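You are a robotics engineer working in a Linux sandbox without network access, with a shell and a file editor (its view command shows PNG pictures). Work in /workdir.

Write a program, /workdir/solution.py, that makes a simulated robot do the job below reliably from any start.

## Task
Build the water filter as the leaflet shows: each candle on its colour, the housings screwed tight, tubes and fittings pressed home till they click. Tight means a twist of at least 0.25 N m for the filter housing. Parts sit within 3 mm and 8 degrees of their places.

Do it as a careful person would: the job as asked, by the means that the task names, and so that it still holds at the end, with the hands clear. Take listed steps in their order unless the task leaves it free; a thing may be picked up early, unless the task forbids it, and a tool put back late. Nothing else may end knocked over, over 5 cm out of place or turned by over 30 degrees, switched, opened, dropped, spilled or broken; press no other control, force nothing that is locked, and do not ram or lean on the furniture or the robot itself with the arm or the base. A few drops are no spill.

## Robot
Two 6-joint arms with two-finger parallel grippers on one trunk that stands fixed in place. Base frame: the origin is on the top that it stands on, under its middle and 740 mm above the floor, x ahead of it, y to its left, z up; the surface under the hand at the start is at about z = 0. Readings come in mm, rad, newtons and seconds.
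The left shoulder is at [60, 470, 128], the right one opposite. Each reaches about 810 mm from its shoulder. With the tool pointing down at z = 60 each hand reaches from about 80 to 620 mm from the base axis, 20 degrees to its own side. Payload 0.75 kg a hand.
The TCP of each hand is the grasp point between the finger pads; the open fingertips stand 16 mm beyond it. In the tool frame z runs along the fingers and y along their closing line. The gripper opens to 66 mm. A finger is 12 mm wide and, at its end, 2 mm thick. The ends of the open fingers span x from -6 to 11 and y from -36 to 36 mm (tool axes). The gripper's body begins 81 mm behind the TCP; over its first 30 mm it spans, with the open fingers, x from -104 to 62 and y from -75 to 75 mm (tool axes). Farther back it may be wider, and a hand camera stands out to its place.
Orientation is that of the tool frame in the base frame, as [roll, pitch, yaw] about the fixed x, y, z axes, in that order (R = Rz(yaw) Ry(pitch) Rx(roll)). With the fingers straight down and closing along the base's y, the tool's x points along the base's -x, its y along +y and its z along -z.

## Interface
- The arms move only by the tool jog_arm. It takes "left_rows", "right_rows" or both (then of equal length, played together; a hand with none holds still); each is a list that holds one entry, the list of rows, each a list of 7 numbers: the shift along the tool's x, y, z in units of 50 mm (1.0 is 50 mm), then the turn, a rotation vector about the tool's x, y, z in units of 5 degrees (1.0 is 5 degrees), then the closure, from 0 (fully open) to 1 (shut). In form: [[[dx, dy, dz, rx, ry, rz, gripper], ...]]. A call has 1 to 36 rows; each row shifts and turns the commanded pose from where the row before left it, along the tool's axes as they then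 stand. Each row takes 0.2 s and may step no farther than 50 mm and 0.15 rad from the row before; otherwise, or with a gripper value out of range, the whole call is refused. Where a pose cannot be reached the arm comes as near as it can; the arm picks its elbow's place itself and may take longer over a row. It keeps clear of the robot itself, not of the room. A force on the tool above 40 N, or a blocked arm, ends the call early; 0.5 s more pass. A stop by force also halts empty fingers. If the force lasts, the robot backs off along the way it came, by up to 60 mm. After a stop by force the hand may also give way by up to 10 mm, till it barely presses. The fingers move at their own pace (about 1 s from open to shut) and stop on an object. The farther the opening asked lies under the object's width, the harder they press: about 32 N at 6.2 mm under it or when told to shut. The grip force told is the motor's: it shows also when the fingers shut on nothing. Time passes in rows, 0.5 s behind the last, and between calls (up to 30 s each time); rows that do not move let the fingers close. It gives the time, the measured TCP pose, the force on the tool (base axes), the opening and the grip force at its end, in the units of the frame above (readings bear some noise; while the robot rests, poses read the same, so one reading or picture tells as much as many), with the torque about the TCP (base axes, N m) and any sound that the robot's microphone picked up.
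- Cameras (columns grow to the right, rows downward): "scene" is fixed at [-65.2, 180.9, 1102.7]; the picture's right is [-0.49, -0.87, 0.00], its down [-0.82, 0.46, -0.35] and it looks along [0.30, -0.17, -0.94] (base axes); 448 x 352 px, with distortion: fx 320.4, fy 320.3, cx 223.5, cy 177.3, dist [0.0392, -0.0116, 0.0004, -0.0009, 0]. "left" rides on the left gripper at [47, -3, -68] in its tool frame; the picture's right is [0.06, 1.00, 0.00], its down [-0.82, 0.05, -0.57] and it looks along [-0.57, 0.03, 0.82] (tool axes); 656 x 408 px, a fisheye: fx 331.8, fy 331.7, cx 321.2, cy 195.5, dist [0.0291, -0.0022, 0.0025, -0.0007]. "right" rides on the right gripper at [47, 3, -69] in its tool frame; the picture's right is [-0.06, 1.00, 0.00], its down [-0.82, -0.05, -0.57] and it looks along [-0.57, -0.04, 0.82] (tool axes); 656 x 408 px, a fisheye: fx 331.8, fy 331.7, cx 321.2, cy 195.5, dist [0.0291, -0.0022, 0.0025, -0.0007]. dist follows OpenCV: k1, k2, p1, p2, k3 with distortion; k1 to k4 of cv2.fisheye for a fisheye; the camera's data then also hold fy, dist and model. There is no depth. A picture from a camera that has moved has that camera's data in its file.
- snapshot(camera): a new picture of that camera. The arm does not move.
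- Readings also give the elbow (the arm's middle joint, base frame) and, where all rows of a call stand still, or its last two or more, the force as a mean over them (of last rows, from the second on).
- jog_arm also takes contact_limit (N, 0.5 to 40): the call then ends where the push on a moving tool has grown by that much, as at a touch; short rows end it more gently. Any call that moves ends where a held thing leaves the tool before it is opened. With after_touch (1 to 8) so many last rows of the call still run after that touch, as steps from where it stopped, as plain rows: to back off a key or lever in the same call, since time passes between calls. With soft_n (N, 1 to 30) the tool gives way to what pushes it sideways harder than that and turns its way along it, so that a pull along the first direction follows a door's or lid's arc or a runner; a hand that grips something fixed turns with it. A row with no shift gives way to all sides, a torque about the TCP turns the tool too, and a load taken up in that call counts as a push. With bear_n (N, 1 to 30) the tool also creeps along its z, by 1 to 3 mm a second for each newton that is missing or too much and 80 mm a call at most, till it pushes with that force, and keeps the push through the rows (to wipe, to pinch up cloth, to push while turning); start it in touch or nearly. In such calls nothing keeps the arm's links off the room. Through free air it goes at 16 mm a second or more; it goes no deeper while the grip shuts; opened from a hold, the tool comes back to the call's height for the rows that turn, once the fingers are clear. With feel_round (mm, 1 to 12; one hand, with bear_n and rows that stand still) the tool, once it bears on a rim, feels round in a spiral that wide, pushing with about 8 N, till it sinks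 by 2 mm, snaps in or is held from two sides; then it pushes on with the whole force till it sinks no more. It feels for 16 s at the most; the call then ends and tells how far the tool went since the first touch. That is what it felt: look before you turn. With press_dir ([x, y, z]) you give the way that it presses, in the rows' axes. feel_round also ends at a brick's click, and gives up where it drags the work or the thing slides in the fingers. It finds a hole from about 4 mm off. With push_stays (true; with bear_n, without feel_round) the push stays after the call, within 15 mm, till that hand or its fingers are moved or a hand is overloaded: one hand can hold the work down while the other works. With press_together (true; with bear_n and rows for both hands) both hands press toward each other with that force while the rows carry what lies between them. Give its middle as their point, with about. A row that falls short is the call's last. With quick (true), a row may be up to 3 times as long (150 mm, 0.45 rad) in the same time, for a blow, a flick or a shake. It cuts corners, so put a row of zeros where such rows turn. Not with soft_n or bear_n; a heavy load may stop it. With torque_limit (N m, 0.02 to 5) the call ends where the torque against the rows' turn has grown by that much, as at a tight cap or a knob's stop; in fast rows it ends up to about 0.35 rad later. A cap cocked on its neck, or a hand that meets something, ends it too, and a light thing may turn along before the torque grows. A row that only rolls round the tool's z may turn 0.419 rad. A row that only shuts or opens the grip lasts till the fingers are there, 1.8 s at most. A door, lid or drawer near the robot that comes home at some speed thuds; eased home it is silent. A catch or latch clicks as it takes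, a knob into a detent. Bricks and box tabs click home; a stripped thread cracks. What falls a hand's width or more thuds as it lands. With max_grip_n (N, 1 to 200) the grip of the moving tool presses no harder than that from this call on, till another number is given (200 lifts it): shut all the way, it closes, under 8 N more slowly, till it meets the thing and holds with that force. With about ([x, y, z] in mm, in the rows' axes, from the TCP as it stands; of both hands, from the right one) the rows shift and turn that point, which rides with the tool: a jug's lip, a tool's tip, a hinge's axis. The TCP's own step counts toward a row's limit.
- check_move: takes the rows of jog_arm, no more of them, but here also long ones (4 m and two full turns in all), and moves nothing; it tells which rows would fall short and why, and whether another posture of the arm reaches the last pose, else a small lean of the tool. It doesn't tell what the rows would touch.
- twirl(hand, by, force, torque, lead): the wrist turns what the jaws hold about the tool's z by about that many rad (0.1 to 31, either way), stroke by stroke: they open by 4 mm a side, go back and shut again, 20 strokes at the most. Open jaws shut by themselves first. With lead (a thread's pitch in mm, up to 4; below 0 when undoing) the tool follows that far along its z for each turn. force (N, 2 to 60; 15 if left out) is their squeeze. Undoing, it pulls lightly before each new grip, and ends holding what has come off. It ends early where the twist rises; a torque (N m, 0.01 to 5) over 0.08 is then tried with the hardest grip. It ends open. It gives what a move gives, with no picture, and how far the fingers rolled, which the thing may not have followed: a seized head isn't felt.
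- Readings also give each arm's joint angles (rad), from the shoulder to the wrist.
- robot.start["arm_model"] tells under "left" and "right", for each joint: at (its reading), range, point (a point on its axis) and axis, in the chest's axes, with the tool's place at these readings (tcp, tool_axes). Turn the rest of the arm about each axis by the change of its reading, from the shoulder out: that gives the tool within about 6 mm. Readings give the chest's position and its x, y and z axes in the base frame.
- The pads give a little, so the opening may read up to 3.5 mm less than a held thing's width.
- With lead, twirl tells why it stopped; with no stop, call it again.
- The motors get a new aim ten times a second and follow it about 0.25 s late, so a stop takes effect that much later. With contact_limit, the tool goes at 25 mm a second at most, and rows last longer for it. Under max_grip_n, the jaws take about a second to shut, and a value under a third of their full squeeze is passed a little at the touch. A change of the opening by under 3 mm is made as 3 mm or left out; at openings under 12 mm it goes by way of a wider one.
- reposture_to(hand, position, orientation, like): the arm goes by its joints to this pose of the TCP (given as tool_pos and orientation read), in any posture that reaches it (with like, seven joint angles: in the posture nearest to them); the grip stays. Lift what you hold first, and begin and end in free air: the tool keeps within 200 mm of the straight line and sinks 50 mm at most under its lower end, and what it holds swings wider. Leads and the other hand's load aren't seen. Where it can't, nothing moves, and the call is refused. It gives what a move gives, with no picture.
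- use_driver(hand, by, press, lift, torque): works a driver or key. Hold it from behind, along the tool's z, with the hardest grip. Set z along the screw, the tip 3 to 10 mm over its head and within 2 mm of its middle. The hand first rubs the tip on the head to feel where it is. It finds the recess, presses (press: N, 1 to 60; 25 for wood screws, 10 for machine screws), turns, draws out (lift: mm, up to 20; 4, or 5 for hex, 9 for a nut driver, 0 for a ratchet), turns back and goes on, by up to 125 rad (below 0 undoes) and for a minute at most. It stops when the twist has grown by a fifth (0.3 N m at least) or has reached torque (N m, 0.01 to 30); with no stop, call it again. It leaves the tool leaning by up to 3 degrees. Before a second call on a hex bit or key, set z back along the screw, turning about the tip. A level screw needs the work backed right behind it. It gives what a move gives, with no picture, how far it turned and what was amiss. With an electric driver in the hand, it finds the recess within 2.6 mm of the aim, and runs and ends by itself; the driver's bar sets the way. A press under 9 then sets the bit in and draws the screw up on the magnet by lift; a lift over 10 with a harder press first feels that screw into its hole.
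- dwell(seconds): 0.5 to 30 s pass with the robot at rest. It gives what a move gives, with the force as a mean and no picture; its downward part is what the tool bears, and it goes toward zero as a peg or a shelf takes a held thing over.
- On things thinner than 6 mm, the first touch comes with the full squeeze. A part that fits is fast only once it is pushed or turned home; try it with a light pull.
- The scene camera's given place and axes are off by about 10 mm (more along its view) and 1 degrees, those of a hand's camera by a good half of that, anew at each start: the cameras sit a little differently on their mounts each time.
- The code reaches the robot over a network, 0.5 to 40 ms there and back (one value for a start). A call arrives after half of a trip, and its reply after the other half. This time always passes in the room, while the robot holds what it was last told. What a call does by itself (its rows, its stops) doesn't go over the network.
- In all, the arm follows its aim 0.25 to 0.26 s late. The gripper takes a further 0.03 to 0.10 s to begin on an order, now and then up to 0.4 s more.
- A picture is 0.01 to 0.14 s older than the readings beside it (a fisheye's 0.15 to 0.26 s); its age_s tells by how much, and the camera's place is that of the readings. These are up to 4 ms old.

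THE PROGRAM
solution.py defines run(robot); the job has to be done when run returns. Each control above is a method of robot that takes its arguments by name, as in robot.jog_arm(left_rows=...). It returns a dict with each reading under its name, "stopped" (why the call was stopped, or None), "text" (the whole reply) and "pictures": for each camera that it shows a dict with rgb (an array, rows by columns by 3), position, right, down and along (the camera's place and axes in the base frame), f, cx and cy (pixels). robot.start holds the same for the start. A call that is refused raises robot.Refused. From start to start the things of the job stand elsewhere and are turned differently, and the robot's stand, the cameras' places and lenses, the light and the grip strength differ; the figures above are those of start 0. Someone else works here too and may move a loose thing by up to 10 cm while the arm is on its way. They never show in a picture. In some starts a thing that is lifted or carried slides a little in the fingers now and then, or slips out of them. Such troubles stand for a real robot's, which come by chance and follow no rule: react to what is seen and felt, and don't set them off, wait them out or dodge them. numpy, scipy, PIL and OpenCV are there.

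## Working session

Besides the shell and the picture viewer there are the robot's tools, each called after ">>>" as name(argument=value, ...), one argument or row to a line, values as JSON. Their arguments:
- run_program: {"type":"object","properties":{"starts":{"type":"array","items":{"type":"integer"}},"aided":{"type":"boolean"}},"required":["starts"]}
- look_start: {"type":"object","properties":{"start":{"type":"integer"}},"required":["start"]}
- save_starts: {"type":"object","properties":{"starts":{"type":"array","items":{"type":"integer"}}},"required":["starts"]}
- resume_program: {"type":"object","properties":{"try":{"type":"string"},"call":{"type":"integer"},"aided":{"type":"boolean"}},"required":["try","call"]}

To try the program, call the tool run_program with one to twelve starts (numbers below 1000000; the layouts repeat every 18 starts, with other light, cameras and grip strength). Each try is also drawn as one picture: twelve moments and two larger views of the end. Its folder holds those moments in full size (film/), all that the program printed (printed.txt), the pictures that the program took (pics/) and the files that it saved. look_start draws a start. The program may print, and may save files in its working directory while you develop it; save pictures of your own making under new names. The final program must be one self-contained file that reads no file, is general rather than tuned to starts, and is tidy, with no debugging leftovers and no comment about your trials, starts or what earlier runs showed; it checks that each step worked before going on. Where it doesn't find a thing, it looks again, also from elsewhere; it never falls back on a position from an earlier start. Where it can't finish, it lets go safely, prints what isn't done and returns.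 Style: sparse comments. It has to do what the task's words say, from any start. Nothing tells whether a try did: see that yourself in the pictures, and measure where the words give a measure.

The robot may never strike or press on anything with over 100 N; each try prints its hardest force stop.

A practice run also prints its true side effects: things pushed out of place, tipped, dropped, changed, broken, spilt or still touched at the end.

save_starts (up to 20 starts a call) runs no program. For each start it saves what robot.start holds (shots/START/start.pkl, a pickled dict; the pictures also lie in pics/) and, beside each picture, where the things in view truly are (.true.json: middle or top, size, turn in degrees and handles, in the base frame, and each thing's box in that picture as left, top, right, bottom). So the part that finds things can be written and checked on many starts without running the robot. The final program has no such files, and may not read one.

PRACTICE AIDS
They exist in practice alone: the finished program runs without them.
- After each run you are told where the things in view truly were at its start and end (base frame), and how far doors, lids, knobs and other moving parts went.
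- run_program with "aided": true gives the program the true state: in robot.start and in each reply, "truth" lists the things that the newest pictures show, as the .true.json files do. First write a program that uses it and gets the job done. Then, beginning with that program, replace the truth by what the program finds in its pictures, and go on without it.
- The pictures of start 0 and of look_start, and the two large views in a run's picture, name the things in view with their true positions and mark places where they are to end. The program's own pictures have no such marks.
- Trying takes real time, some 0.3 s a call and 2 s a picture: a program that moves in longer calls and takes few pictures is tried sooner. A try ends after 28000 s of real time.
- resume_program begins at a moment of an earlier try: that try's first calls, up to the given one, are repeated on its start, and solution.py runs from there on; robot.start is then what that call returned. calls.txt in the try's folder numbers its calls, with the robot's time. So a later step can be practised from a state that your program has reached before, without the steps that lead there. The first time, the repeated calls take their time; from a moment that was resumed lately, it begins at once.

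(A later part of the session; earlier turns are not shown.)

```bash
cd /workdir && wc -l src/*.py && cat src/a_vision.py src/b_kit.py
```

```text
  387 src/a_vision.py
  167 src/b_kit.py
  208 src/c_arm.py
   95 src/d_calib.py
  255 src/e_room.py
  623 src/f_job.py
 1735 total
"""Builds the three-stage water filter in the order of its leaflet."""
from collections import namedtuple
from copy import copy
from itertools import product

import cv2
import numpy as np
from scipy.optimize import least_squares
from scipy.spatial.transform import Rotation

UP = np.array([0., 0., 1.])


class Trouble(Exception):
    pass


# ---------------------------------------------------------------- geometry

def pose(R=None, p=None):
    T = np.eye(4)
    if R is not None:
        T[:3, :3] = R
    if p is not None:
        T[:3, 3] = p
    return T


def shift(x=0., y=0., z=0.):
    return pose(p=[x, y, z])


def rot(v):
    return cv2.Rodrigues(np.asarray(v, float))[0]


def turn(axis, degrees):
    return pose(rot(np.eye(3)['xyz'.index(axis)] * np.radians(degrees)))


def inv(T):
    return pose(T[:3, :3].T, -T[:3, :3].T @ T[:3, 3])


def rotvec(R):
    return Rotation.from_matrix(R).as_rotvec()


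def from_vec(x):
    return pose(rot(x[3:]), x[:3])


def to_vec(T):
    return np.r_[T[:3, 3], rotvec(T[:3, :3])]


def apply(T, points):
    return np.asarray(points, float) @ T[:3, :3].T + T[:3, 3]


def unit(v):
    return v / (np.linalg.norm(v, axis=-1, keepdims=True) + 1e-12)


def yaw_of(T):
    return np.degrees(np.arctan2(T[1, 0] - T[0, 1], T[0, 0] + T[1, 1]))


def tilt_of(T):
    return np.degrees(np.arccos(np.clip(T[2, 2], -1, 1)))


def upright(p, yaw=0.):
    return pose(p=p) @ turn('z', yaw)


def spread(mm, degrees):
    return np.r_[np.broadcast_to(mm, 3), np.radians(np.broadcast_to(degrees, 3))].astype(float)


def ramp(x, a, b):
    return np.clip((x - a) / (b - a), 0, 1)


# ---------------------------------------------------------------- pictures

def tint(colours, name):
    """How well white-balanced colours match a named material, from 0 to 1."""
    if name is None:
        return np.ones(colours.shape[:-1], np.float32)
    flat = np.maximum(colours, 1e-3).astype(np.float32).reshape(-1, 1, 3)
    h, s, v = np.moveaxis(cv2.cvtColor(flat, cv2.COLOR_RGB2HSV).reshape(colours.shape), -1, 0)
    hue, sat, val = TINTS[name]
    fit = 1. if hue is None else ramp(np.abs((h - hue[0] + 180) % 360 - 180), hue[1] + hue[2], hue[1])
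    for x, edges in ((s, sat), (v, val)):
        for none, full in edges:
            fit = fit * ramp(x, none, full)
    return fit


TINTS = {
    'blue': ((218, 18, 8), [(.25, .5)], [(.12, .2)]),
    'green': ((135, 25, 8), [(.2, .4)], [(.08, .15)]),
    'teal': ((180, 16, 8), [(.25, .45)], [(.08, .15)]),
    'cream': ((42, 10, 8), [(.08, .17), (.48, .38)], [(.35, .5)]),
    'yellow': ((45, 8, 5), [(.55, .7)], [(.25, .4)]),
    'orange': ((20, 7, 4), [(.62, .74)], [(.15, .28)]),
    'amber': ((20, 11, 5), [(.4, .6)], [(.12, .22)]),
    'glass': ((215, 25, 15), [(.02, .1), (.55, .45)], [(.3, .42)]),
    'red': ((2, 10, 8), [(.35, .55)], [(.2, .32)]),
    'wood': ((27, 8, 8), [(.25, .4)], [(.12, .2)]),
    'black': (None, [(.4, .25)], [(.42, .3)]),
    'dark': (None, [], [(.4, .28)]),
    'grey': (None, [(.25, .14)], [(.3, .42)]),
    'white': (None, [(.2, .1)], [(.45, .65)]),
}

Edge = namedtuple('Edge', 'points tangents outward inner outer')
Fit = namedtuple('Fit', 'T hits tried')


def line(a, b, outward, n, inner, outer=None):
    a, b = np.array(a, float), np.array(b, float)
    points = a + np.linspace(0, 1, n)[:, None] * (b - a)
    return Edge(points, np.tile(unit(b - a), (n, 1)), np.tile(np.array(outward, float), (n, 1)), inner, outer)


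def circle(centre, radius, n, inner, outer=None, hole=False):
    a = np.arange(n) * 2 * np.pi / n
    out = np.c_[np.cos(a), np.sin(a), 0 * a]
    return Edge(centre + radius * out, np.cross(UP, out), -out if hole else out, inner, outer)


def keep(edge, chosen):
    return Edge(*(field[chosen] for field in edge[:3]), *edge[3:])


def facing(edge, eye):
    return (edge.outward * unit(eye - edge.points)).sum(1)


def far(edge, eye, limit=.05):
    return keep(edge, facing(edge, eye) < limit)


def near(edge, eye, limit=.05):
    return keep(edge, facing(edge, eye) > limit)


def flanks(path, radius, eye, inner, outer=None):
    """The two outlines of a round bar that runs along path."""
    path = np.asarray(path, float)
    along = unit(np.gradient(path, axis=0))
    sight = eye - path
    across = sight - (sight * along).sum(1)[:, None] * along
    k = np.minimum(radius / np.linalg.norm(across, axis=1), 1)[:, None]
    clear = (np.linalg.norm(across, axis=1) > .25 * np.linalg.norm(sight, axis=1)) & (k[:, 0] < .95)
    edges = []
    for side in (-1, 1):
        out = k * unit(across) + side * np.sqrt(1 - k * k) * unit(np.cross(along, across))
        edges.append(keep(Edge(path + radius * out, along, out, inner, outer), clear))
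    return edges


def post(z0, z1, n, x=0., y=0.):
    return np.c_[np.full(n, x), np.full(n, y), np.linspace(z0, z1, n)]


def bend(y, z, radius, first, last, n=8):
    a = np.radians(np.linspace(first, last, n))
    return np.c_[0 * a, y + radius * np.cos(a), z + radius * np.sin(a)]


def lathe(*profile, n=60):
    """Points on a round solid, from (radius, height) pairs."""
    return np.concatenate([circle([0, 0, z], radius, n, None).points for radius, z in profile])


def pipe(path, radius):
    """The convex pieces of a round bar that runs along a path in the y-z plane."""
    legs = unit(np.diff(path, axis=0))
    cuts = [apply(pose(np.c_[[1, 0, 0], np.cross(along, [1, 0, 0]), along], p), lathe((radius, 0), n=36))
            for p, along in zip(path, unit(np.r_[legs[:1], legs] + np.r_[legs, legs[-1:]]))]
    return [np.r_[a, b] for a, b in zip(cuts, cuts[1:])]


def outline(solids, eye, step, inner, outer=None):
    """The outline of a body made of convex solids, with a point every so many mm."""
    sight = np.concatenate(solids).mean(0) - eye
    right = unit(np.cross(sight, np.eye(3)[np.abs(sight).argmin()]))
    frame = np.c_[right, np.cross(unit(sight), right)] * (sight @ sight)
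    hulls, pieces = [], []

    def flatten(points):
        return (points - eye) @ frame / ((points - eye) @ sight)[:, None]

    for points in solids:
        flat = flatten(points)
        hull = cv2.convexHull(flat.astype(np.float32), returnPoints=False)[:, 0]
        hull = np.r_[hull, hull[0]]
        sides = np.diff(flat[hull], axis=0)
        run = np.r_[0, np.linalg.norm(sides, axis=1).cumsum()]
        share, k = np.modf(np.interp(np.arange(step / 2, run[-1], step), run, np.arange(len(run))))
        a, b = points[hull[k.astype(int)]], points[hull[k.astype(int) + 1]]
        spots = a + share[:, None] * (b - a)
        out = unit(np.cross(b - a, spots - eye))
        pieces.append((spots, unit(b - a), out * np.sign((out * (spots - points.mean(0))).sum(1))[:, None]))
        hulls.append((flat[hull[:-1]], unit(sides[:, ::-1] * [-1, 1])))
    edge = Edge(*map(np.concatenate, zip(*pieces)), inner, outer)
    flat = flatten(edge.points + .1 * edge.outward)
    depth = np.max([(flat @ inward.T - (corners * inward).sum(1)).min(1) for corners, inward in hulls], 0)
    return keep(edge, depth < .03)


def body(colour, step, *solids):
    return lambda eye: [outline(solids, eye, step, colour)]


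def placed(model, T):
    back, R = inv(T), T[:3, :3].T
    return lambda eye: [Edge(apply(T, e.points), e.tangents @ R, e.outward @ R, *e[3:]) for e in model(apply(back, eye))]


def finger_model(width):
    def model(eye):
        edges = []
        for s in (-1, 1):
            y = width / 2
            front, back = np.array([8.66, s * (y - .24), 14.76]), np.array([-1.18, s * (y - .24), 14.76])
            root, rim, ridge = np.array([-21.17, s * (y + 5.36), -40]), front + [0, s * 1.97, 0], [15.54, s * (y + 17), -20]
            edges += [line(.85 * front + .15 * back, .15 * front + .85 * back, [0, -s, 1], 12, 'dark'),
                      line(.95 * back + .05 * root, root, [-1, -s, 0], 30, 'dark'),
                      line(.95 * rim + .05 * np.array(ridge), ridge, [1, s, 1], 30, 'dark')]
        return edges
    return model


class Picture:
    """A hand camera's picture, with the camera's place in the room and in the tool."""

    def __init__(self, data, tool, mount, width, cast=None):
< truncated lines 285-318 >
... / r
        return np.stack([d['f'] * P[..., 0] * k + d['cx'], d['fy'] * P[..., 1] * k + d['cy']], -1)

    def on_level(self, uv, z):
        """Where the sight lines through these pixels meet the level z."""
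        d = self.data
        xy = (np.asarray(uv, float) - [d['cx'], d['cy']]) / [d['f'], d['fy']]
        angle = bent = np.linalg.norm(xy, axis=-1, keepdims=True) + 1e-9
        for _ in range(6):
            angle = bent / np.polyval([*d['dist'][::-1], 1], angle ** 2)
        C = self.camera
        ray = np.concatenate([np.sin(angle) * xy / bent, np.cos(angle)], -1) @ C[:3, :3].T
        return C[:3, 3] + ray * (z - C[2, 3]) / np.minimum(ray[..., 2:], -1e-3)

    def sample(self, uv):
        grid = uv.reshape(len(uv), -1, 2).astype(np.float32)
        return cv2.remap(self.img, grid, None, cv2.INTER_CUBIC, borderMode=cv2.BORDER_REPLICATE).reshape(*uv.shape[:-1], 3)

    def shows(self, Pc):
        """Which points, given in the camera's frame, are neither masked nor behind a known post."""
        uv = self.project(Pc)
        h, w = self.free.shape
        ok = (self.free[np.clip(uv[:, 1], 0, h - 1).astype(int), np.clip(uv[:, 0], 0, w - 1).astype(int)] > 0) & (Pc[:, 2] > 15)
        if len(self.screens):
            C, (x, y, radius, z0, z1) = self.camera, np.transpose(self.screens)
            dx, dy, dz = (C[:3, :3] @ Pc.T + 1e-9)[..., None]
            x, y = x - C[0, 3], y - C[1, 3]
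            t0, t1 = np.sort([(z0 - C[2, 3]) / dz, (z1 - C[2, 3]) / dz], 0).clip(0, 1)
            t = np.clip((dx * x + dy * y) / (dx * dx + dy * dy), t0, t1)
            ok &= ((t1 <= t0) | (np.hypot(t * dx - x, t * dy - y) > radius)).all(1)
        return ok

    def blobs(self, name, least=25):
        """The pixels of each patch of a material."""
        mask = ((tint(self.img, name) > .5) & (self.free > 0)).astype(np.uint8)
        count, labels, stats, _ = cv2.connectedComponentsWithStats(mask)
        return [np.argwhere(labels == i)[:, ::-1] for i in range(1, count) if stats[i, 4] >= least]

    def plan_view(self, z):
        """The picture as seen from above on the level z, 2 mm a pixel: colours, validity and each pixel's place."""
        C = self.camera
        span = 2 * np.arange(-int(.75 * (C[2, 3] - z)) - 20, int(.75 * (C[2, 3] - z)) + 21)
        spots = np.stack([*np.meshgrid(C[0, 3] + span, C[1, 3] + span), np.full((len(span),) * 2, z)], -1)
        local = apply(inv(C), spots)
        return self.sample(self.project(local)), self.shows(local.reshape(-1, 3)).reshape(len(span), -1), spots

    def trace(self, T, edge, reach):
        """Looks across an edge, placed by T in the camera's frame, for where it really is."""
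        edge = keep(edge, self.shows(apply(T, edge.points)))
        if not len(edge.points):
            return np.zeros((0, 3)), np.zeros((0, 2)), np.zeros((0, 2)), 0
        uv = self.project(apply(T, edge.points))
        along = unit(self.project(apply(T, edge.points + .3 * edge.tangents)) - uv)
        normal = along[:, ::-1] * [-1, 1]
        outward = self.project(apply(T, edge.points + .3 * edge.outward)) - uv
        normal *= np.where((normal * outward).sum(1) < 0, -1, 1)[:, None]
        gap = 4
        steps = np.arange(-int(2 * reach) - gap - 1, int(2 * reach) + gap + 2) * .5
        grid = uv[:, None] + steps[None, :, None] * normal[:, None]
        colours = sum(self.sample(grid + k * along[:, None]) for k in (-1, 0, 1)) / 3
        slope = np.linalg.norm(colours[:, 2:] - colours[:, :-2], axis=2)[:, gap - 1:1 - gap]
        inside = tint(colours, edge.inner)
        match = inside[:, :-2 * gap] * tint(colours, edge.outer)[:, 2 * gap:]
        if edge.inner:
            match = match * (1 - .7 * inside[:, 2 * gap:])
        steps = steps[gap:-gap]
        peak = (slope[:, 1:-1] >= slope[:, 2:]) & (slope[:, 1:-1] > slope[:, :-2])
        score = peak * match[:, 1:-1] * np.sqrt(slope[:, 1:-1]) * (1 - .4 * (steps[1:-1] / reach) ** 2)
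        i, j = np.arange(len(uv)), score.argmax(1) + 1
        before, top, after = slope[i, j - 1], slope[i, j], slope[i, j + 1]
        offset = steps[j] + .25 * (before - after) / np.minimum(before - 2 * top + after, -1e-6)
        ok = (score[i, j - 1] > 0) & (match[i, j] > .2) & (top * np.minimum(1.5 * match[i, j], 1) ** 2 > .025)
        return edge.points[ok], (uv + offset[:, None] * normal)[ok], normal[ok], len(uv)


def fit(views, T0, sigma, reaches=(12, 6, 3, 2), start=None):
    """Fits a pose near T0 to the edges of views: (picture, camera pose, model) each."""
    x = np.zeros(6) if start is None else to_vec(inv(T0) @ start)
    for reach in reaches:
        found, tried = [], 0
        for picture, camera, model in views:
            T = inv(camera) @ T0 @ from_vec(x)
            traces = [picture.trace(T, edge, reach) for edge in model(inv(T)[:3, 3])]
            found.append((picture, inv(camera) @ T0, *(np.concatenate([t[k] for t in traces]) for k in range(3))))
            tried += sum(t[3] for t in traces)

        def misses(x):
            D = from_vec(x)
            return np.concatenate([((p.project(apply(T @ D, P)) - uv) * n).sum(1) for p, T, P, uv, n in found])

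        for scale in (reach / 2, reach / 3, reach / 4, reach / 4):
            r = misses(x)
            J = np.array([(misses(x + 1e-5 * e) - r) * 1e5 for e in np.eye(6)]).T
            w = 1 / (1 + (r / scale) ** 2) / max(1., reach / 4) ** 2
            x = x - np.linalg.solve(J.T @ (J * w[:, None]) + np.diag(sigma ** -2.), J.T @ (w * r) + x / sigma ** 2)
    depths = np.concatenate([apply(T @ from_vec(x), P)[:, 2] for _, T, P, _, _ in found])
    return Fit(T0 @ from_vec(x), int((np.abs(misses(x)) < np.clip(140 / depths, 1, 1.6)).sum()), tried)


def best_fit(views, T0, sigma, reaches, nudges, enough=.7):
    """The same, begun again from nudged poses for as long as too few of the edges are found."""
    best = fit(views, T0, sigma, reaches)
    for nudge in nudges:
        if best.hits > enough * best.tried:
            break
        found = fit(views, T0 @ nudge, sigma, reaches)
        if found.hits > 1.1 * best.hits + 2:
            best = found
    return best


def around(distance, n=6):
    return [pose(p=p) for p in circle([0, 0, 0], distance, n, None).points]


# ---------------------------------------------------------------- the kit

PLATE, DISC, COLLET = 30., 44., 47.8
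NEAR_ROW, LEAFLET = -66.9, 425.
BOSSES = {'cream': 90., 'black': 0., 'green': -90.}
COLLETS = [(NEAR_ROW, y, 'blue') for y in (70, 20, -20, -70)] + [(NEAR_ROW, 120, 'black'), (0, 147.9, 'orange')]
HEAD_POSTS = ([(0, y, 23.5, PLATE, DISC) for y in BOSSES.values()] + [(0, y, 6, DISC, 56) for y in BOSSES.values()] +
              [(x, y, 8, PLATE, COLLET) for x, y, _ in COLLETS] + [(0, -147.9, 8, PLATE, COLLET), (NEAR_ROW, -120, 3, PLATE, 46)])


def plate_sides(z, colour):
    x0, x1, y = -89.9, 39.33, 169.7
    sides = [([x0, -y + 6, z], [x0, y - 6, z], [-1, 0, 0], 60), ([x1, -y + 6, z], [x1, y - 6, z], [1, 0, 0], 60),
             ([x0 + 6, y, z], [x1 - 6, y, z], [0, 1, 0], 30), ([x0 + 6, -y, z], [x1 - 6, -y, z], [0, -1, 0], 30)]
    return [line(*side, colour, 'wood') for side in sides]


def head_model(eye):
    edges = [circle([0, y, DISC], 19.9, 48, colour, 'grey') for colour, y in BOSSES.items()]
    for x, y, colour in COLLETS:
        edges.append(far(circle([x, y, COLLET], 7.88, 28, colour, 'grey'), eye, .1))
        edges.append(near(circle([x, y, 45.5], 7.93, 28, colour, 'grey'), eye, .1))
    edges.append(far(circle([0, -147.9, COLLET], 5.2, 30, 'grey', 'dark', hole=True), eye, .1))
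    return edges + [far(side, eye, 0) for side in plate_sides(28.17, 'white')] + [near(side, eye) for side in plate_sides(6.5, 'grey')]


def ring_model(eye):
    return flanks(circle([0, 0, 2], 26.2, 60, None).points, 2, eye, 'red')


def candle_model(colour):
    return lambda eye: [far(circle([0, 0, 75], 19.1, 60, 'white'), eye, 0), near(circle([0, 0, 70.2], 18.8, 60, None, colour), eye, .1),
                        circle([0, 0, 75], 6.3, 30, 'white', hole=True), *flanks(post(10, 66, 16), 18.5, eye, colour),
                        near(circle([0, 0, 5], 18.5, 60, colour), eye, .08)]


DOME = lathe((27.15, 18), (27.15, 88.3), (25.2, 92.7), (18.3, 96.8), (12.8, 99.2))
BUNG_CAP = lathe((12, 8.9), (12, 16), (11.6, 17))
KNOB = np.r_[lathe((14, 1), (14, 15.5), n=10), lathe((11, 19))]
BARREL = shift(z=33.3) @ turn('x', -90)
ELBOW = [lathe((8.1, 21.5), (8.3, 33), (8, 35.2), (7.2, 37.2), (5.9, 38.9), (4.2, 40.2), (2.1, 41)),
         apply(BARREL, lathe((8, 0), (8, 18.2), (7, 22.4)))]
COLLAR = lathe((8.5, 18.7), (8.5, 35), (4.7, 38.4))
HOOK = np.r_[bend(26, 135, 26, 180, 90, 12), bend(38.5, 135, 26, 90, 0, 12), post(132, 125, 3, y=64.5)]


def tube_path(foot):
    return np.r_[[[0, 25, foot]], bend(14.6, 38.4, 10.4, 0, 90, 5), bend(-14.6, 38.4, 10.4, 90, 180, 5), [[0, -25, foot]]]


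def bowl_model(eye):
    glass = outline([DOME], eye, 2, None)
    return [keep(glass, glass.points[:, 2] > 19), far(circle([0, 0, 14.15], 27.6, 90, 'blue', hole=True), eye, -.15)]


def housing_model(eye):
    return [near(circle([0, 0, 0], 28.2, 90, 'blue'), eye, .02), *bowl_model(eye)]


def gauge_model(eye):
    return [circle([0, 0, 42], 18.3, 90, 'white', 'dark'), near(circle([0, 0, 26.7], 20, 60, None), eye, .05)]


def mouth_model(eye):
    return [circle([0, 0, 22.4], 4.7, 24, None, hole=True)] if unit(eye - 22.4 * UP)[2] > .3 else []


def elbow_model(eye):
    return [outline(ELBOW, eye, .9, 'amber'), *placed(mouth_model, BARREL)(eye)]


def shoulder_model(eye):
    """The spout is a mirror: what faces upward stands out best, which is the shoulder of its collar and its hook."""
    edge, toward = outline([COLLAR[60:]], eye, .7, 'grey'), unit(eye * [1, 1, 0])
    beside = np.abs(edge.points @ np.cross(UP, toward)) > 5.3
    return [keep(edge, beside | (edge.points @ toward > 0)), near(circle([0, 0, 38.4], 4.7, 30, None), eye, .2)]


def spout_model(eye):
    return shoulder_model(eye) + flanks(HOOK, 4, eye, None)


def spout_foot_model(eye):
    edge = outline([COLLAR, lathe((3.7, -2), (4.63, -1), (4.7, 60))], eye, 1., None)
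    return shoulder_model(eye) + [keep(edge, edge.points[:, 2] < 34)]


def disc(outer, inner=0.):
    return lambda x, y: np.maximum(np.hypot(x, y) - outer, inner - np.hypot(x, y) if inner else -outer)


def bar(y0, y1, radius):
    return lambda x, y: np.hypot(x, y - np.clip(y, y0, y1)) - radius


def cloud(points, radius):
    return [(x, y, radius, z - radius, z + radius) for x, y, z in points]


# A part's frame lies at the middle of its foot. model: its edges as it stands; whole: those with its stem free. rest: its pose
# where it is kept. mark: the material, the height and the shape of its top; yaws: the turns of that shape that differ; nudges:
# other poses that show much the same top. posts: upright cylinders (x, y, radius, bottom, top) that it fills.
Kind = namedtuple('Kind', 'count model rest mark posts yaws nudges whole', defaults=([0], [], None))
KINDS = {
    'ring': Kind(3, ring_model, shift(z=16), ('red', 2, disc(28.5, 23.8)), [(0, 0, 28, 0, 4)]),
    **{colour + ' candle': Kind(1, candle_model(colour), shift(), ('white', 75, disc(18.5, 5.9)), [(0, 0, 18.5, 0, 75)]) for colour in BOSSES},
    'bung': Kind(3, body('yellow', 1.1, BUNG_CAP), shift(z=5), ('yellow', 14, disc(12.5)), [(0, 0, 12, 0, 17)]),
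    'housing': Kind(3, housing_model, shift(), ('glass', 88, disc(27)), [(0, 0, 28, 0, 100)]),
    'tube': Kind(2, body('blue', 1.3, *pipe(tube_path(17.5), 4.75)), shift(z=5), ('blue', 49, bar(-24, 24, 5)),
                 [(0, y, 5, 0 if abs(y) > 20 else 44, 53) for y in np.linspace(-25, 25, 7)], range(-90, 90, 15),
                 [shift(y=8), shift(y=-8)], body('blue', 1., *pipe(tube_path(0), 4.75))),
    'gauge': Kind(1, gauge_model, shift(z=5), ('white', 42, disc(18.3)), [(0, 0, 20, 0, 42)]),
    'elbow': Kind(1, elbow_model, shift(z=4.5) @ turn('x', -4), ('orange', 33, bar(0, 15, 8)), [(0, 0, 8, 0, 41), (0, 15, 8, 25, 41)],
                  range(-180, 180, 30), [shift(y=7) @ turn('z', yaw) @ shift(y=-7) for yaw in (180, 35, -35, 145, -145, 70, -70, 110, -110)]),
    'knob': Kind(1, body('teal', 1., KNOB), shift(), ('teal', 12, disc(14)), [(0, 0, 13.5, 0, 19)], [0], [turn('z', 12), turn('z', 24)]),
    'spout': Kind(1, shoulder_model, shift(z=4) @ turn('x', -2), None,
                  [(0, 0, 8.5, 0, 35), (0, 0, 5, 35, 135), *cloud(HOOK[::2], 5.5)], whole=spout_foot_model),
}


def candidates(picture, kind):
    """Poses at which the picture shows the top of such a part."""
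    colour, height, shape = kind.mark
    colours, seen, spots = picture.plan_view(kind.rest[2, 3] + height)
    match = (tint(colours, colour) * seen).astype(np.float32)
    x, y = np.meshgrid(*[np.arange(-34., 35, 2)] * 2)
    scores = []
    for yaw in np.radians(kind.yaws):
        gap = shape(x * np.cos(yaw) + y * np.sin(yaw), y * np.cos(yaw) - x * np.sin(yaw))
        inside, beside = gap < 0, (gap > 1) & (gap < 6)
        beside = beside / np.maximum(np.hypot(x, y), 3) ** 2
        scores.append(cv2.filter2D(match, -1, inside / inside.sum() - beside / beside.sum()))
    best, which, found = np.max(scores, 0), np.argmax(scores, 0), []
    while best.max() > .38 and len(found) < 7:
        peak = np.unravel_index(best.argmax(), best.shape)
        found.append(upright(spots[peak], kind.yaws[which[peak]]) @ pose(kind.rest[:3, :3]) @ shift(z=-height))
        best[np.linalg.norm(spots - spots[peak], axis=-1) < 30] = 0
    return found


def refine(picture, model, T, sigma, reaches=(10, 6, 3, 2), nudges=(), enough=.7):
    return best_fit([(picture, picture.camera, model)], T, sigma, reaches, nudges, enough)


def find_border(pictures, heading, beyond, longest):
    """The nearest straight end of the wooden top toward a heading: a frame with x across it, and its seen length."""
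    way, points = turn('z', heading)[:3, 0], []
    for picture in pictures:
        colours, seen, spots = picture.plan_view(0.)
        wood, pale = (seen & (tint(colours, name) > .4) for name in ('wood', 'grey'))
        step = -np.round(way[1::-1]).astype(int)
        ends = wood & ~np.roll(wood, step, (0, 1)) & np.roll(pale, 8 * step, (0, 1)) & (spots @ way > beyond)
        points.append(spots[ends])
    points, lines = np.concatenate(points), []
    for yaw in heading + np.arange(-25, 25.1, 1):
        x, y, _ = apply(turn('z', -yaw), points).T
        for level in np.unique(np.round(x / 4) * 4):
            along = np.unique(np.round(y[np.abs(x - level) < 4] / 4)) * 4
            if len(along) > 35:
                along = max((along[(along >= first) & (along < first + longest)] for first in along), key=len)
                lines.append((len(along) - .15 * level / np.cos(np.radians(yaw - heading)), yaw, level, along[1], along[-2]))
    if not lines:
        return None, 0
    _, yaw, level, first, last = max(lines)
    return turn('z', yaw) @ shift(level, (first + last) / 2), last - first
```

```bash
cd /workdir && cat src/c_arm.py src/d_calib.py
```

```text
# ---------------------------------------------------------------- the arms

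JOINTS = [0, 1, 3, 4, 5, 6]
DOWN = pose(np.diag([-1., 1., -1.]))
OPEN = 66.
PLAY = np.array([5., 8., 8., 4., 2., 5.]) / 1000
STIFFNESS = np.array([320., 320., 320., 55., 55., 55.]) * 1000


def hand_at(p, yaw=0., lean=0., bank=0.):
    """Fingers down; lean swings them ahead about their closing line, bank swings them sideways."""
    return upright(p, yaw) @ turn('x', bank) @ turn('y', -lean) @ DOWN


class Arm:
    def __init__(self, robot, side):
        self.robot, self.side = robot, side
        start = robot.start
        model = start['arm_model'][side]
        self.axes = unit(np.array(model['axis'], float)[JOINTS])
        self.points = np.array(model['point'], float)[JOINTS] + start['chest position']
        self.zero = np.array(model['at'])[JOINTS]
        self.limits = np.array(model['range'])[JOINTS]
        self.home = pose(Rotation.from_matrix(np.array(model['tool_axes']).T).as_matrix(),
                         np.add(model['tcp'], start['chest position']))
        self.offsets, self.base, self.slack = np.zeros(6), np.zeros(3), np.zeros(6)
        self.heard, self.cast = '', None
        self.read(start)
        self.closure = 1 - min(self.width / OPEN, 1.)
        shot = start['pictures'][side]
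        axes = Rotation.from_matrix(np.array([shot['right'], shot['down'], shot['along']]).T).as_matrix()
        self.mount = inv(self.tool) @ pose(axes, shot['position'])

    def links(self, q):
        T, axes, points = np.eye(4), [], []
        for axis, point, angle in zip(self.axes, self.points, q - self.zero):
            axes.append(T[:3, :3] @ axis)
            points.append(apply(T, point))
            R = rot(axis * angle)
            T = T @ pose(R, point - R @ point)
        return T @ self.home, np.array(axes), np.array(points)

    def chain(self, q):
        T, axes, points = self.links(q)
        return T, np.c_[np.cross(axes, T[:3, 3] - points), axes].T

    def bones(self, q):
        """The crook of the upper arm, and points along the forearm."""
        _, axes, points = self.links(q)
        crook = points[1] + .98 * rot(-.2 * axes[1]) @ (points[2] - points[1])
        return np.r_[[crook], np.linspace(points[2], points[4], 5)]

    def solve(self, T, q):
        for _ in range(40):
            now, J = self.chain(q)
            miss = np.r_[T[:3, 3] - now[:3, 3], 200 * rotvec(T[:3, :3] @ now[:3, :3].T)]
            if np.abs(miss).max() < .005:
                return q
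            J[3:] *= 200
            step = np.linalg.solve(J.T @ J + 4 * np.eye(6), J.T @ miss)
            q = q + step * min(1., .5 / np.abs(step).max())
        return None

    def true_pose(self, q):
        return pose(p=self.base) @ self.chain(q + self.offsets)[0]

    def joints_for(self, T):
        """Joint readings that put the fingers at T, elbow up and wrist unflipped; None if there are none."""
        T = pose(p=-self.base) @ T
        wrist = T[:3, 3] - 200 * T[:3, 2] - self.points[1]
        heading = np.arctan2(wrist[1], wrist[0])
        sign = self.axes[0, 2]
        twist = (heading - np.arctan2(-T[0, 1], T[1, 1]) + np.pi) % (2 * np.pi) - np.pi
        q = self.solve(T, np.array([sign * heading, 0, 1.6, 0, 1.4, sign * twist]))
        if q is None:
            return None
        q = q - self.offsets
        inside = (q > self.limits[:, 0] + .04).all() and (q < self.limits[:, 1] - .04).all()
        return q if inside else None

    def read(self, reply):
        self.reply = reply
        told = pose(Rotation.from_euler('xyz', reply[self.side + '_orientation']).as_matrix(), reply[self.side + '_tool_pos'])
        coarse = np.array(reply[self.side + '_joint angles'])[JOINTS]
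        q = self.solve(told, coarse)
        self.q = coarse if q is None or np.abs(q - coarse).max() > .01 else q
        self.width = reply[self.side + '_gripper_width']
        self.force, self.torque = np.array(reply[self.side + '_force']), np.array(reply[self.side + '_torque'])
        self.heard += reply.get('heard') or ''

    @property
    def tool(self):
        return self.true_pose(self.q)

    def jog(self, rows, **options):
        for k in range(0, len(rows), 36):
            self.read(self.robot.jog_arm(**{self.side + '_rows': [rows[k:k + 36]]}, **options))
            if self.reply['stopped']:
                break
        return self.reply

    def still(self, n):
        return [[0., 0., 0., 0., 0., 0., self.closure]] * n

    def rows(self, A, B, stride):
        way, spin = B[:3, 3] - A[:3, 3], rotvec(A[:3, :3].T @ B[:3, :3])
        n = max(1, int(np.ceil(max(np.linalg.norm(way) / stride, np.linalg.norm(spin) / .14))))
        return [[*map(float, (A[:3, :3] @ rot(spin * k / n)).T @ way / n / 50), *map(float, np.degrees(spin) / n / 5), self.closure]
                for k in range(n)]

    def drive(self, goals, stride, wait=0, **options):
        """Runs through joint goals in straight lines, taking up the play that friction leaves in each joint."""
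        before, aim = self.q, self.chain(self.q + self.slack)[0]
        q, slack, rows = self.q, self.slack, []
        for goal in goals:
            (A, _), (B, J) = self.chain(q), self.chain(goal)
            ending = np.linalg.lstsq(J, np.r_[B[:3, 3] - A[:3, 3], rotvec(B[:3, :3] @ A[:3, :3].T)], rcond=None)[0]
            moves = np.abs(ending) > 4e-4
            slack = np.where(moves, np.sign(ending) * np.maximum(PLAY, np.sign(ending) * slack), slack)
            target = self.chain(goal + slack)[0]
            rows += self.rows(aim, target, stride)
            q, aim = goal, target
        self.jog(rows + self.still(wait), **options)
        ran = np.abs(self.q - before) > .002
        left = np.clip(q + slack - self.q, -1.6 * PLAY, 1.6 * PLAY)
        self.slack = np.where(ran & moves, np.sign(ending) * PLAY, left)
        if self.reply['stopped']:
            self.slack = np.zeros(6)
        return self.reply['stopped']

    def move(self, *path, stride=40., wait=0, **options):
        goals = [self.joints_for(T) for T in path]
        if any(goal is None for goal in goals):
            raise Trouble('a pose is out of reach')
        return self.drive(goals, stride, wait, **options)

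    def reach(self, *path, **options):
        if self.move(*path, **options):
            raise Trouble('the %s arm was stopped' % self.side)

    def back_off(self, distance):
        """Draws back along the fingers, as far as the arm can."""
        way = (self.tool @ shift(z=-share * distance) for share in (1, .8, .6, .4, .2))
        self.move(next((T for T in way if self.joints_for(T) is not None), self.tool), stride=10)

    def push(self, rows, **options):
        self.jog(self.still(rows), **options)
        self.slack = np.zeros(6)

    def bear(self, force, point):
        """Winds the soft joints up so that a point of the tool pushes with this force alone."""
        T, J = self.chain(self.q)
        wanted = np.r_[force + self.force, np.cross(T[:3, :3] @ point, force) + 1000 * self.torque]
        self.jog(self.rows(T, self.chain(self.q + J.T @ wanted / STIFFNESS)[0], 3.))
        self.slack = np.zeros(6)

    def may_go(self, T):
        """Whether the robot lets the hand come down to T, which it may refuse beside its own plinth."""
        inward = (self.points[1] - T[:3, 3]) * [1, 1, 0]
        if np.linalg.norm(inward) > 230:
            return True
        T = pose(p=3 * unit(inward) - 2 * UP) @ T
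        goals = [self.joints_for(goal) for goal in (shift(z=200 - T[2, 3]) @ T, T @ shift(z=-50), T)]
        if any(q is None for q in goals):
            return False
        poses = [self.chain(q)[0] for q in (*np.linspace(self.q, goals[0], 4), *goals[1:])]
        rows = [[*map(float, to_vec(inv(a) @ b) / spread(50, 5)), .4] for a, b in zip(poses, poses[1:])]
        return 'fall short' not in self.robot.check_move(**{self.side + '_rows': [rows]})['text']

    def settle(self, T, tip=(0, 0, 15), within=.5, height=1., tries=8):
        """Brings a point of the tool to where pose T puts it; small errors are left to the finer wrist joints."""
        tip = np.asarray(tip, float)
        for _ in range(tries):
            now = self.tool
            miss = np.r_[apply(T, tip) - apply(now, tip), rotvec(T[:3, :3] @ now[:3, :3].T)]
            if np.hypot(*miss[:2]) < within and abs(miss[2]) < height and np.linalg.norm(miss[3:]) < .015:
                return True
            J = self.chain(self.q + self.offsets)[1]
            J[:3] += np.cross(J[3:].T, now[:3, :3] @ tip).T
            weight = np.array([1, 1, .6 * within / height, 30, 30, 30])
            J, miss = J * weight[:, None], miss * weight
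            best = None
            for used in ([3, 4], [3, 4, 5], [0, 3, 4, 5], [1, 3, 4, 5], [2, 3, 4, 5], [1, 2, 3, 4, 5], [0, 1, 2, 3, 4, 5]):
                step = np.zeros(6)
                step[used] = np.linalg.lstsq(J[:, used], miss, rcond=None)[0]
                cost = np.sum((J @ step - miss) ** 2) + np.sum((J[:, used] * .0008) ** 2)
                if best is None or cost < best[0]:
                    best = cost, step
            if self.drive([self.q + best[1]], 10.):
                return False
        return False

    def grip(self, width, **options):
        self.closure = float(np.clip(1 - width / OPEN, 0, 1))
        self.jog(self.still(2), **options)
        return self.width

    def look(self, masked=True):
        self.jog(self.still(1))
        reply = self.robot.snapshot(camera=self.side)
        self.heard += reply.get('heard') or ''
        picture = Picture(reply['pictures'][self.side], self.tool, self.mount, self.width, self.cast)
        picture.q = self.q
        if masked:
            picture.mask_fingers()
        return picture


# ---------------------------------------------------------------- calibration

def find_head(picture):
    """The filter head, from its green and its cream seat."""
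    spots = {colour: [picture.on_level(b.mean(0), DISC) for b in picture.blobs(colour, 120)] for colour in ('green', 'cream')}
    best = Fit(None, 0, 0)
    for green in spots['green']:
        for cream in spots['cream']:
            way = cream - green
            if abs(np.linalg.norm(way) - 180) < 25:
                guess = upright((green + cream) / 2 * [1, 1, 0], np.degrees(np.arctan2(-way[0], way[1])))
                found = fit([(picture, picture.camera, head_model)], guess, spread(20, 6), (20, 12, 6, 3, 2))
                if found.hits > best.hits:
                    best = found
    return best


def fit_mount(arm, pictures):
    """Where the camera really sits, from the outlines of the fingers."""
    views = [(p, np.eye(4), finger_model(p.width)) for p in pictures]
    given = inv(arm.mount)
    best = max((fit(views, given, spread(8, .5), (24, 12, 6, 3, 2), start=nudge @ given) for nudge in [np.eye(4), *around(6, 4)]),
               key=lambda found: found.hits)
    if best.hits < .45 * best.tried:
        raise Trouble('the fingers are not seen clearly')
    arm.mount = inv(best.T)


def fit_joints(arm, sightings, head, head_known):
    """Joint offsets that make all sightings of the head agree; returns the head's pose."""
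    loose, tight = spread(50, 10), spread(2, .5)
    sure = np.r_[np.radians([1 if head_known else .01, .6, .6, 2, 2, 3]), (2, 2, 3) if head_known else (.01, .01, 3)]

    def misses(x):
        arm.offsets, arm.base = x[:6], x[6:9]
        T = upright([*x[9:11], 0], x[11]) if not head_known else head
        out = [to_vec(inv(arm.true_pose(q) @ arm.mount) @ T @ inv(seen)) / spread(.5, .15) for q, seen in sightings]
        return np.r_[np.ravel(out), x[:9] / sure]

    x = least_squares(misses, np.r_[arm.offsets, arm.base, head[:2, 3], yaw_of(head)], loss='soft_l1', x_scale=[.01] * 6 + [1] * 6).x
    arm.offsets, arm.base = x[:6], x[6:9]
    return head if head_known else upright([*x[9:11], 0], x[11])


SURVEYS = {
    'right': [((-25, -10, 200), 0, 0, 0), ((-70, -60, 150), 0, 20, 0), ((-10, -110, 160), 80, 0, 0), ((-10, 20, 150), 55, 25, 0),
              ((-30, 80, 160), -50, 0, 0), ((-50, 0, 160), 0, -10, -20)],
    'left': [((-20, 200, 230), -80, 10, 0), ((-50, 130, 205), -70, 28, 0), ((-70, 150, 205), -20, 10, -20), ((-10, 170, 205), -120, 10, 0),
             ((-10, 190, 205), -85, 0, 0)],
}


def calibrate(arm, head=None):
    """Looks at the head and the fingers from several sides to learn the camera's mount and the joints' offsets."""
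    known = head is not None
    if not known:
        for spot in ((280, -170, 240), (280, -260, 240), (260, -80, 240), (210, -170, 260), (350, -170, 240)):
            arm.move(hand_at(spot), wait=1)
            found = find_head(arm.look(masked=False))
            if found.hits > 150:
                head = upright(found.T[:3, 3] * [1, 1, 0], yaw_of(found.T))
                break
        else:
            raise Trouble('the filter head is not found')
    pictures = []
    for k, (spot, *angles) in enumerate(SURVEYS[arm.side]):
        T = head @ hand_at(spot, *angles)
        while arm.joints_for(T) is None and np.linalg.norm(T[:3, 3] - arm.points[1]) > 400:
            T = pose(p=10 * unit((arm.points[1] - T[:3, 3]) * [1, 1, 0])) @ T
        arm.closure = (0., .45, 0., .3, 0., .15)[k]
        arm.move(T, wait=2)
        pictures.append(arm.look(masked=False))
    arm.cast = np.median([picture.cast for picture in pictures], 0)
    fit_mount(arm, pictures)
    for picture in pictures:
        picture.mount = arm.mount
        picture.mask_fingers()
    for _ in range(2):
        sightings = []
        for picture in pictures:
            picture.tool = arm.true_pose(picture.q)
            view = [(picture, picture.camera, head_model)]
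            found = fit(view, head, spread(20, 6), (20, 12, 6, 3, 2))
            if found.hits < .6 * found.tried:
                found = max(found, find_head(picture), key=lambda f: f.hits)
            if found.hits > max(110, .5 * found.tried):
                sightings.append((picture.q, inv(picture.camera) @ found.T))
                head = fit_joints(arm, sightings, head, known)
        if len(sightings) == len(pictures):
            break
    if len(sightings) < 3:
        raise Trouble('the %s arm could not be calibrated' % arm.side)
    return head
```

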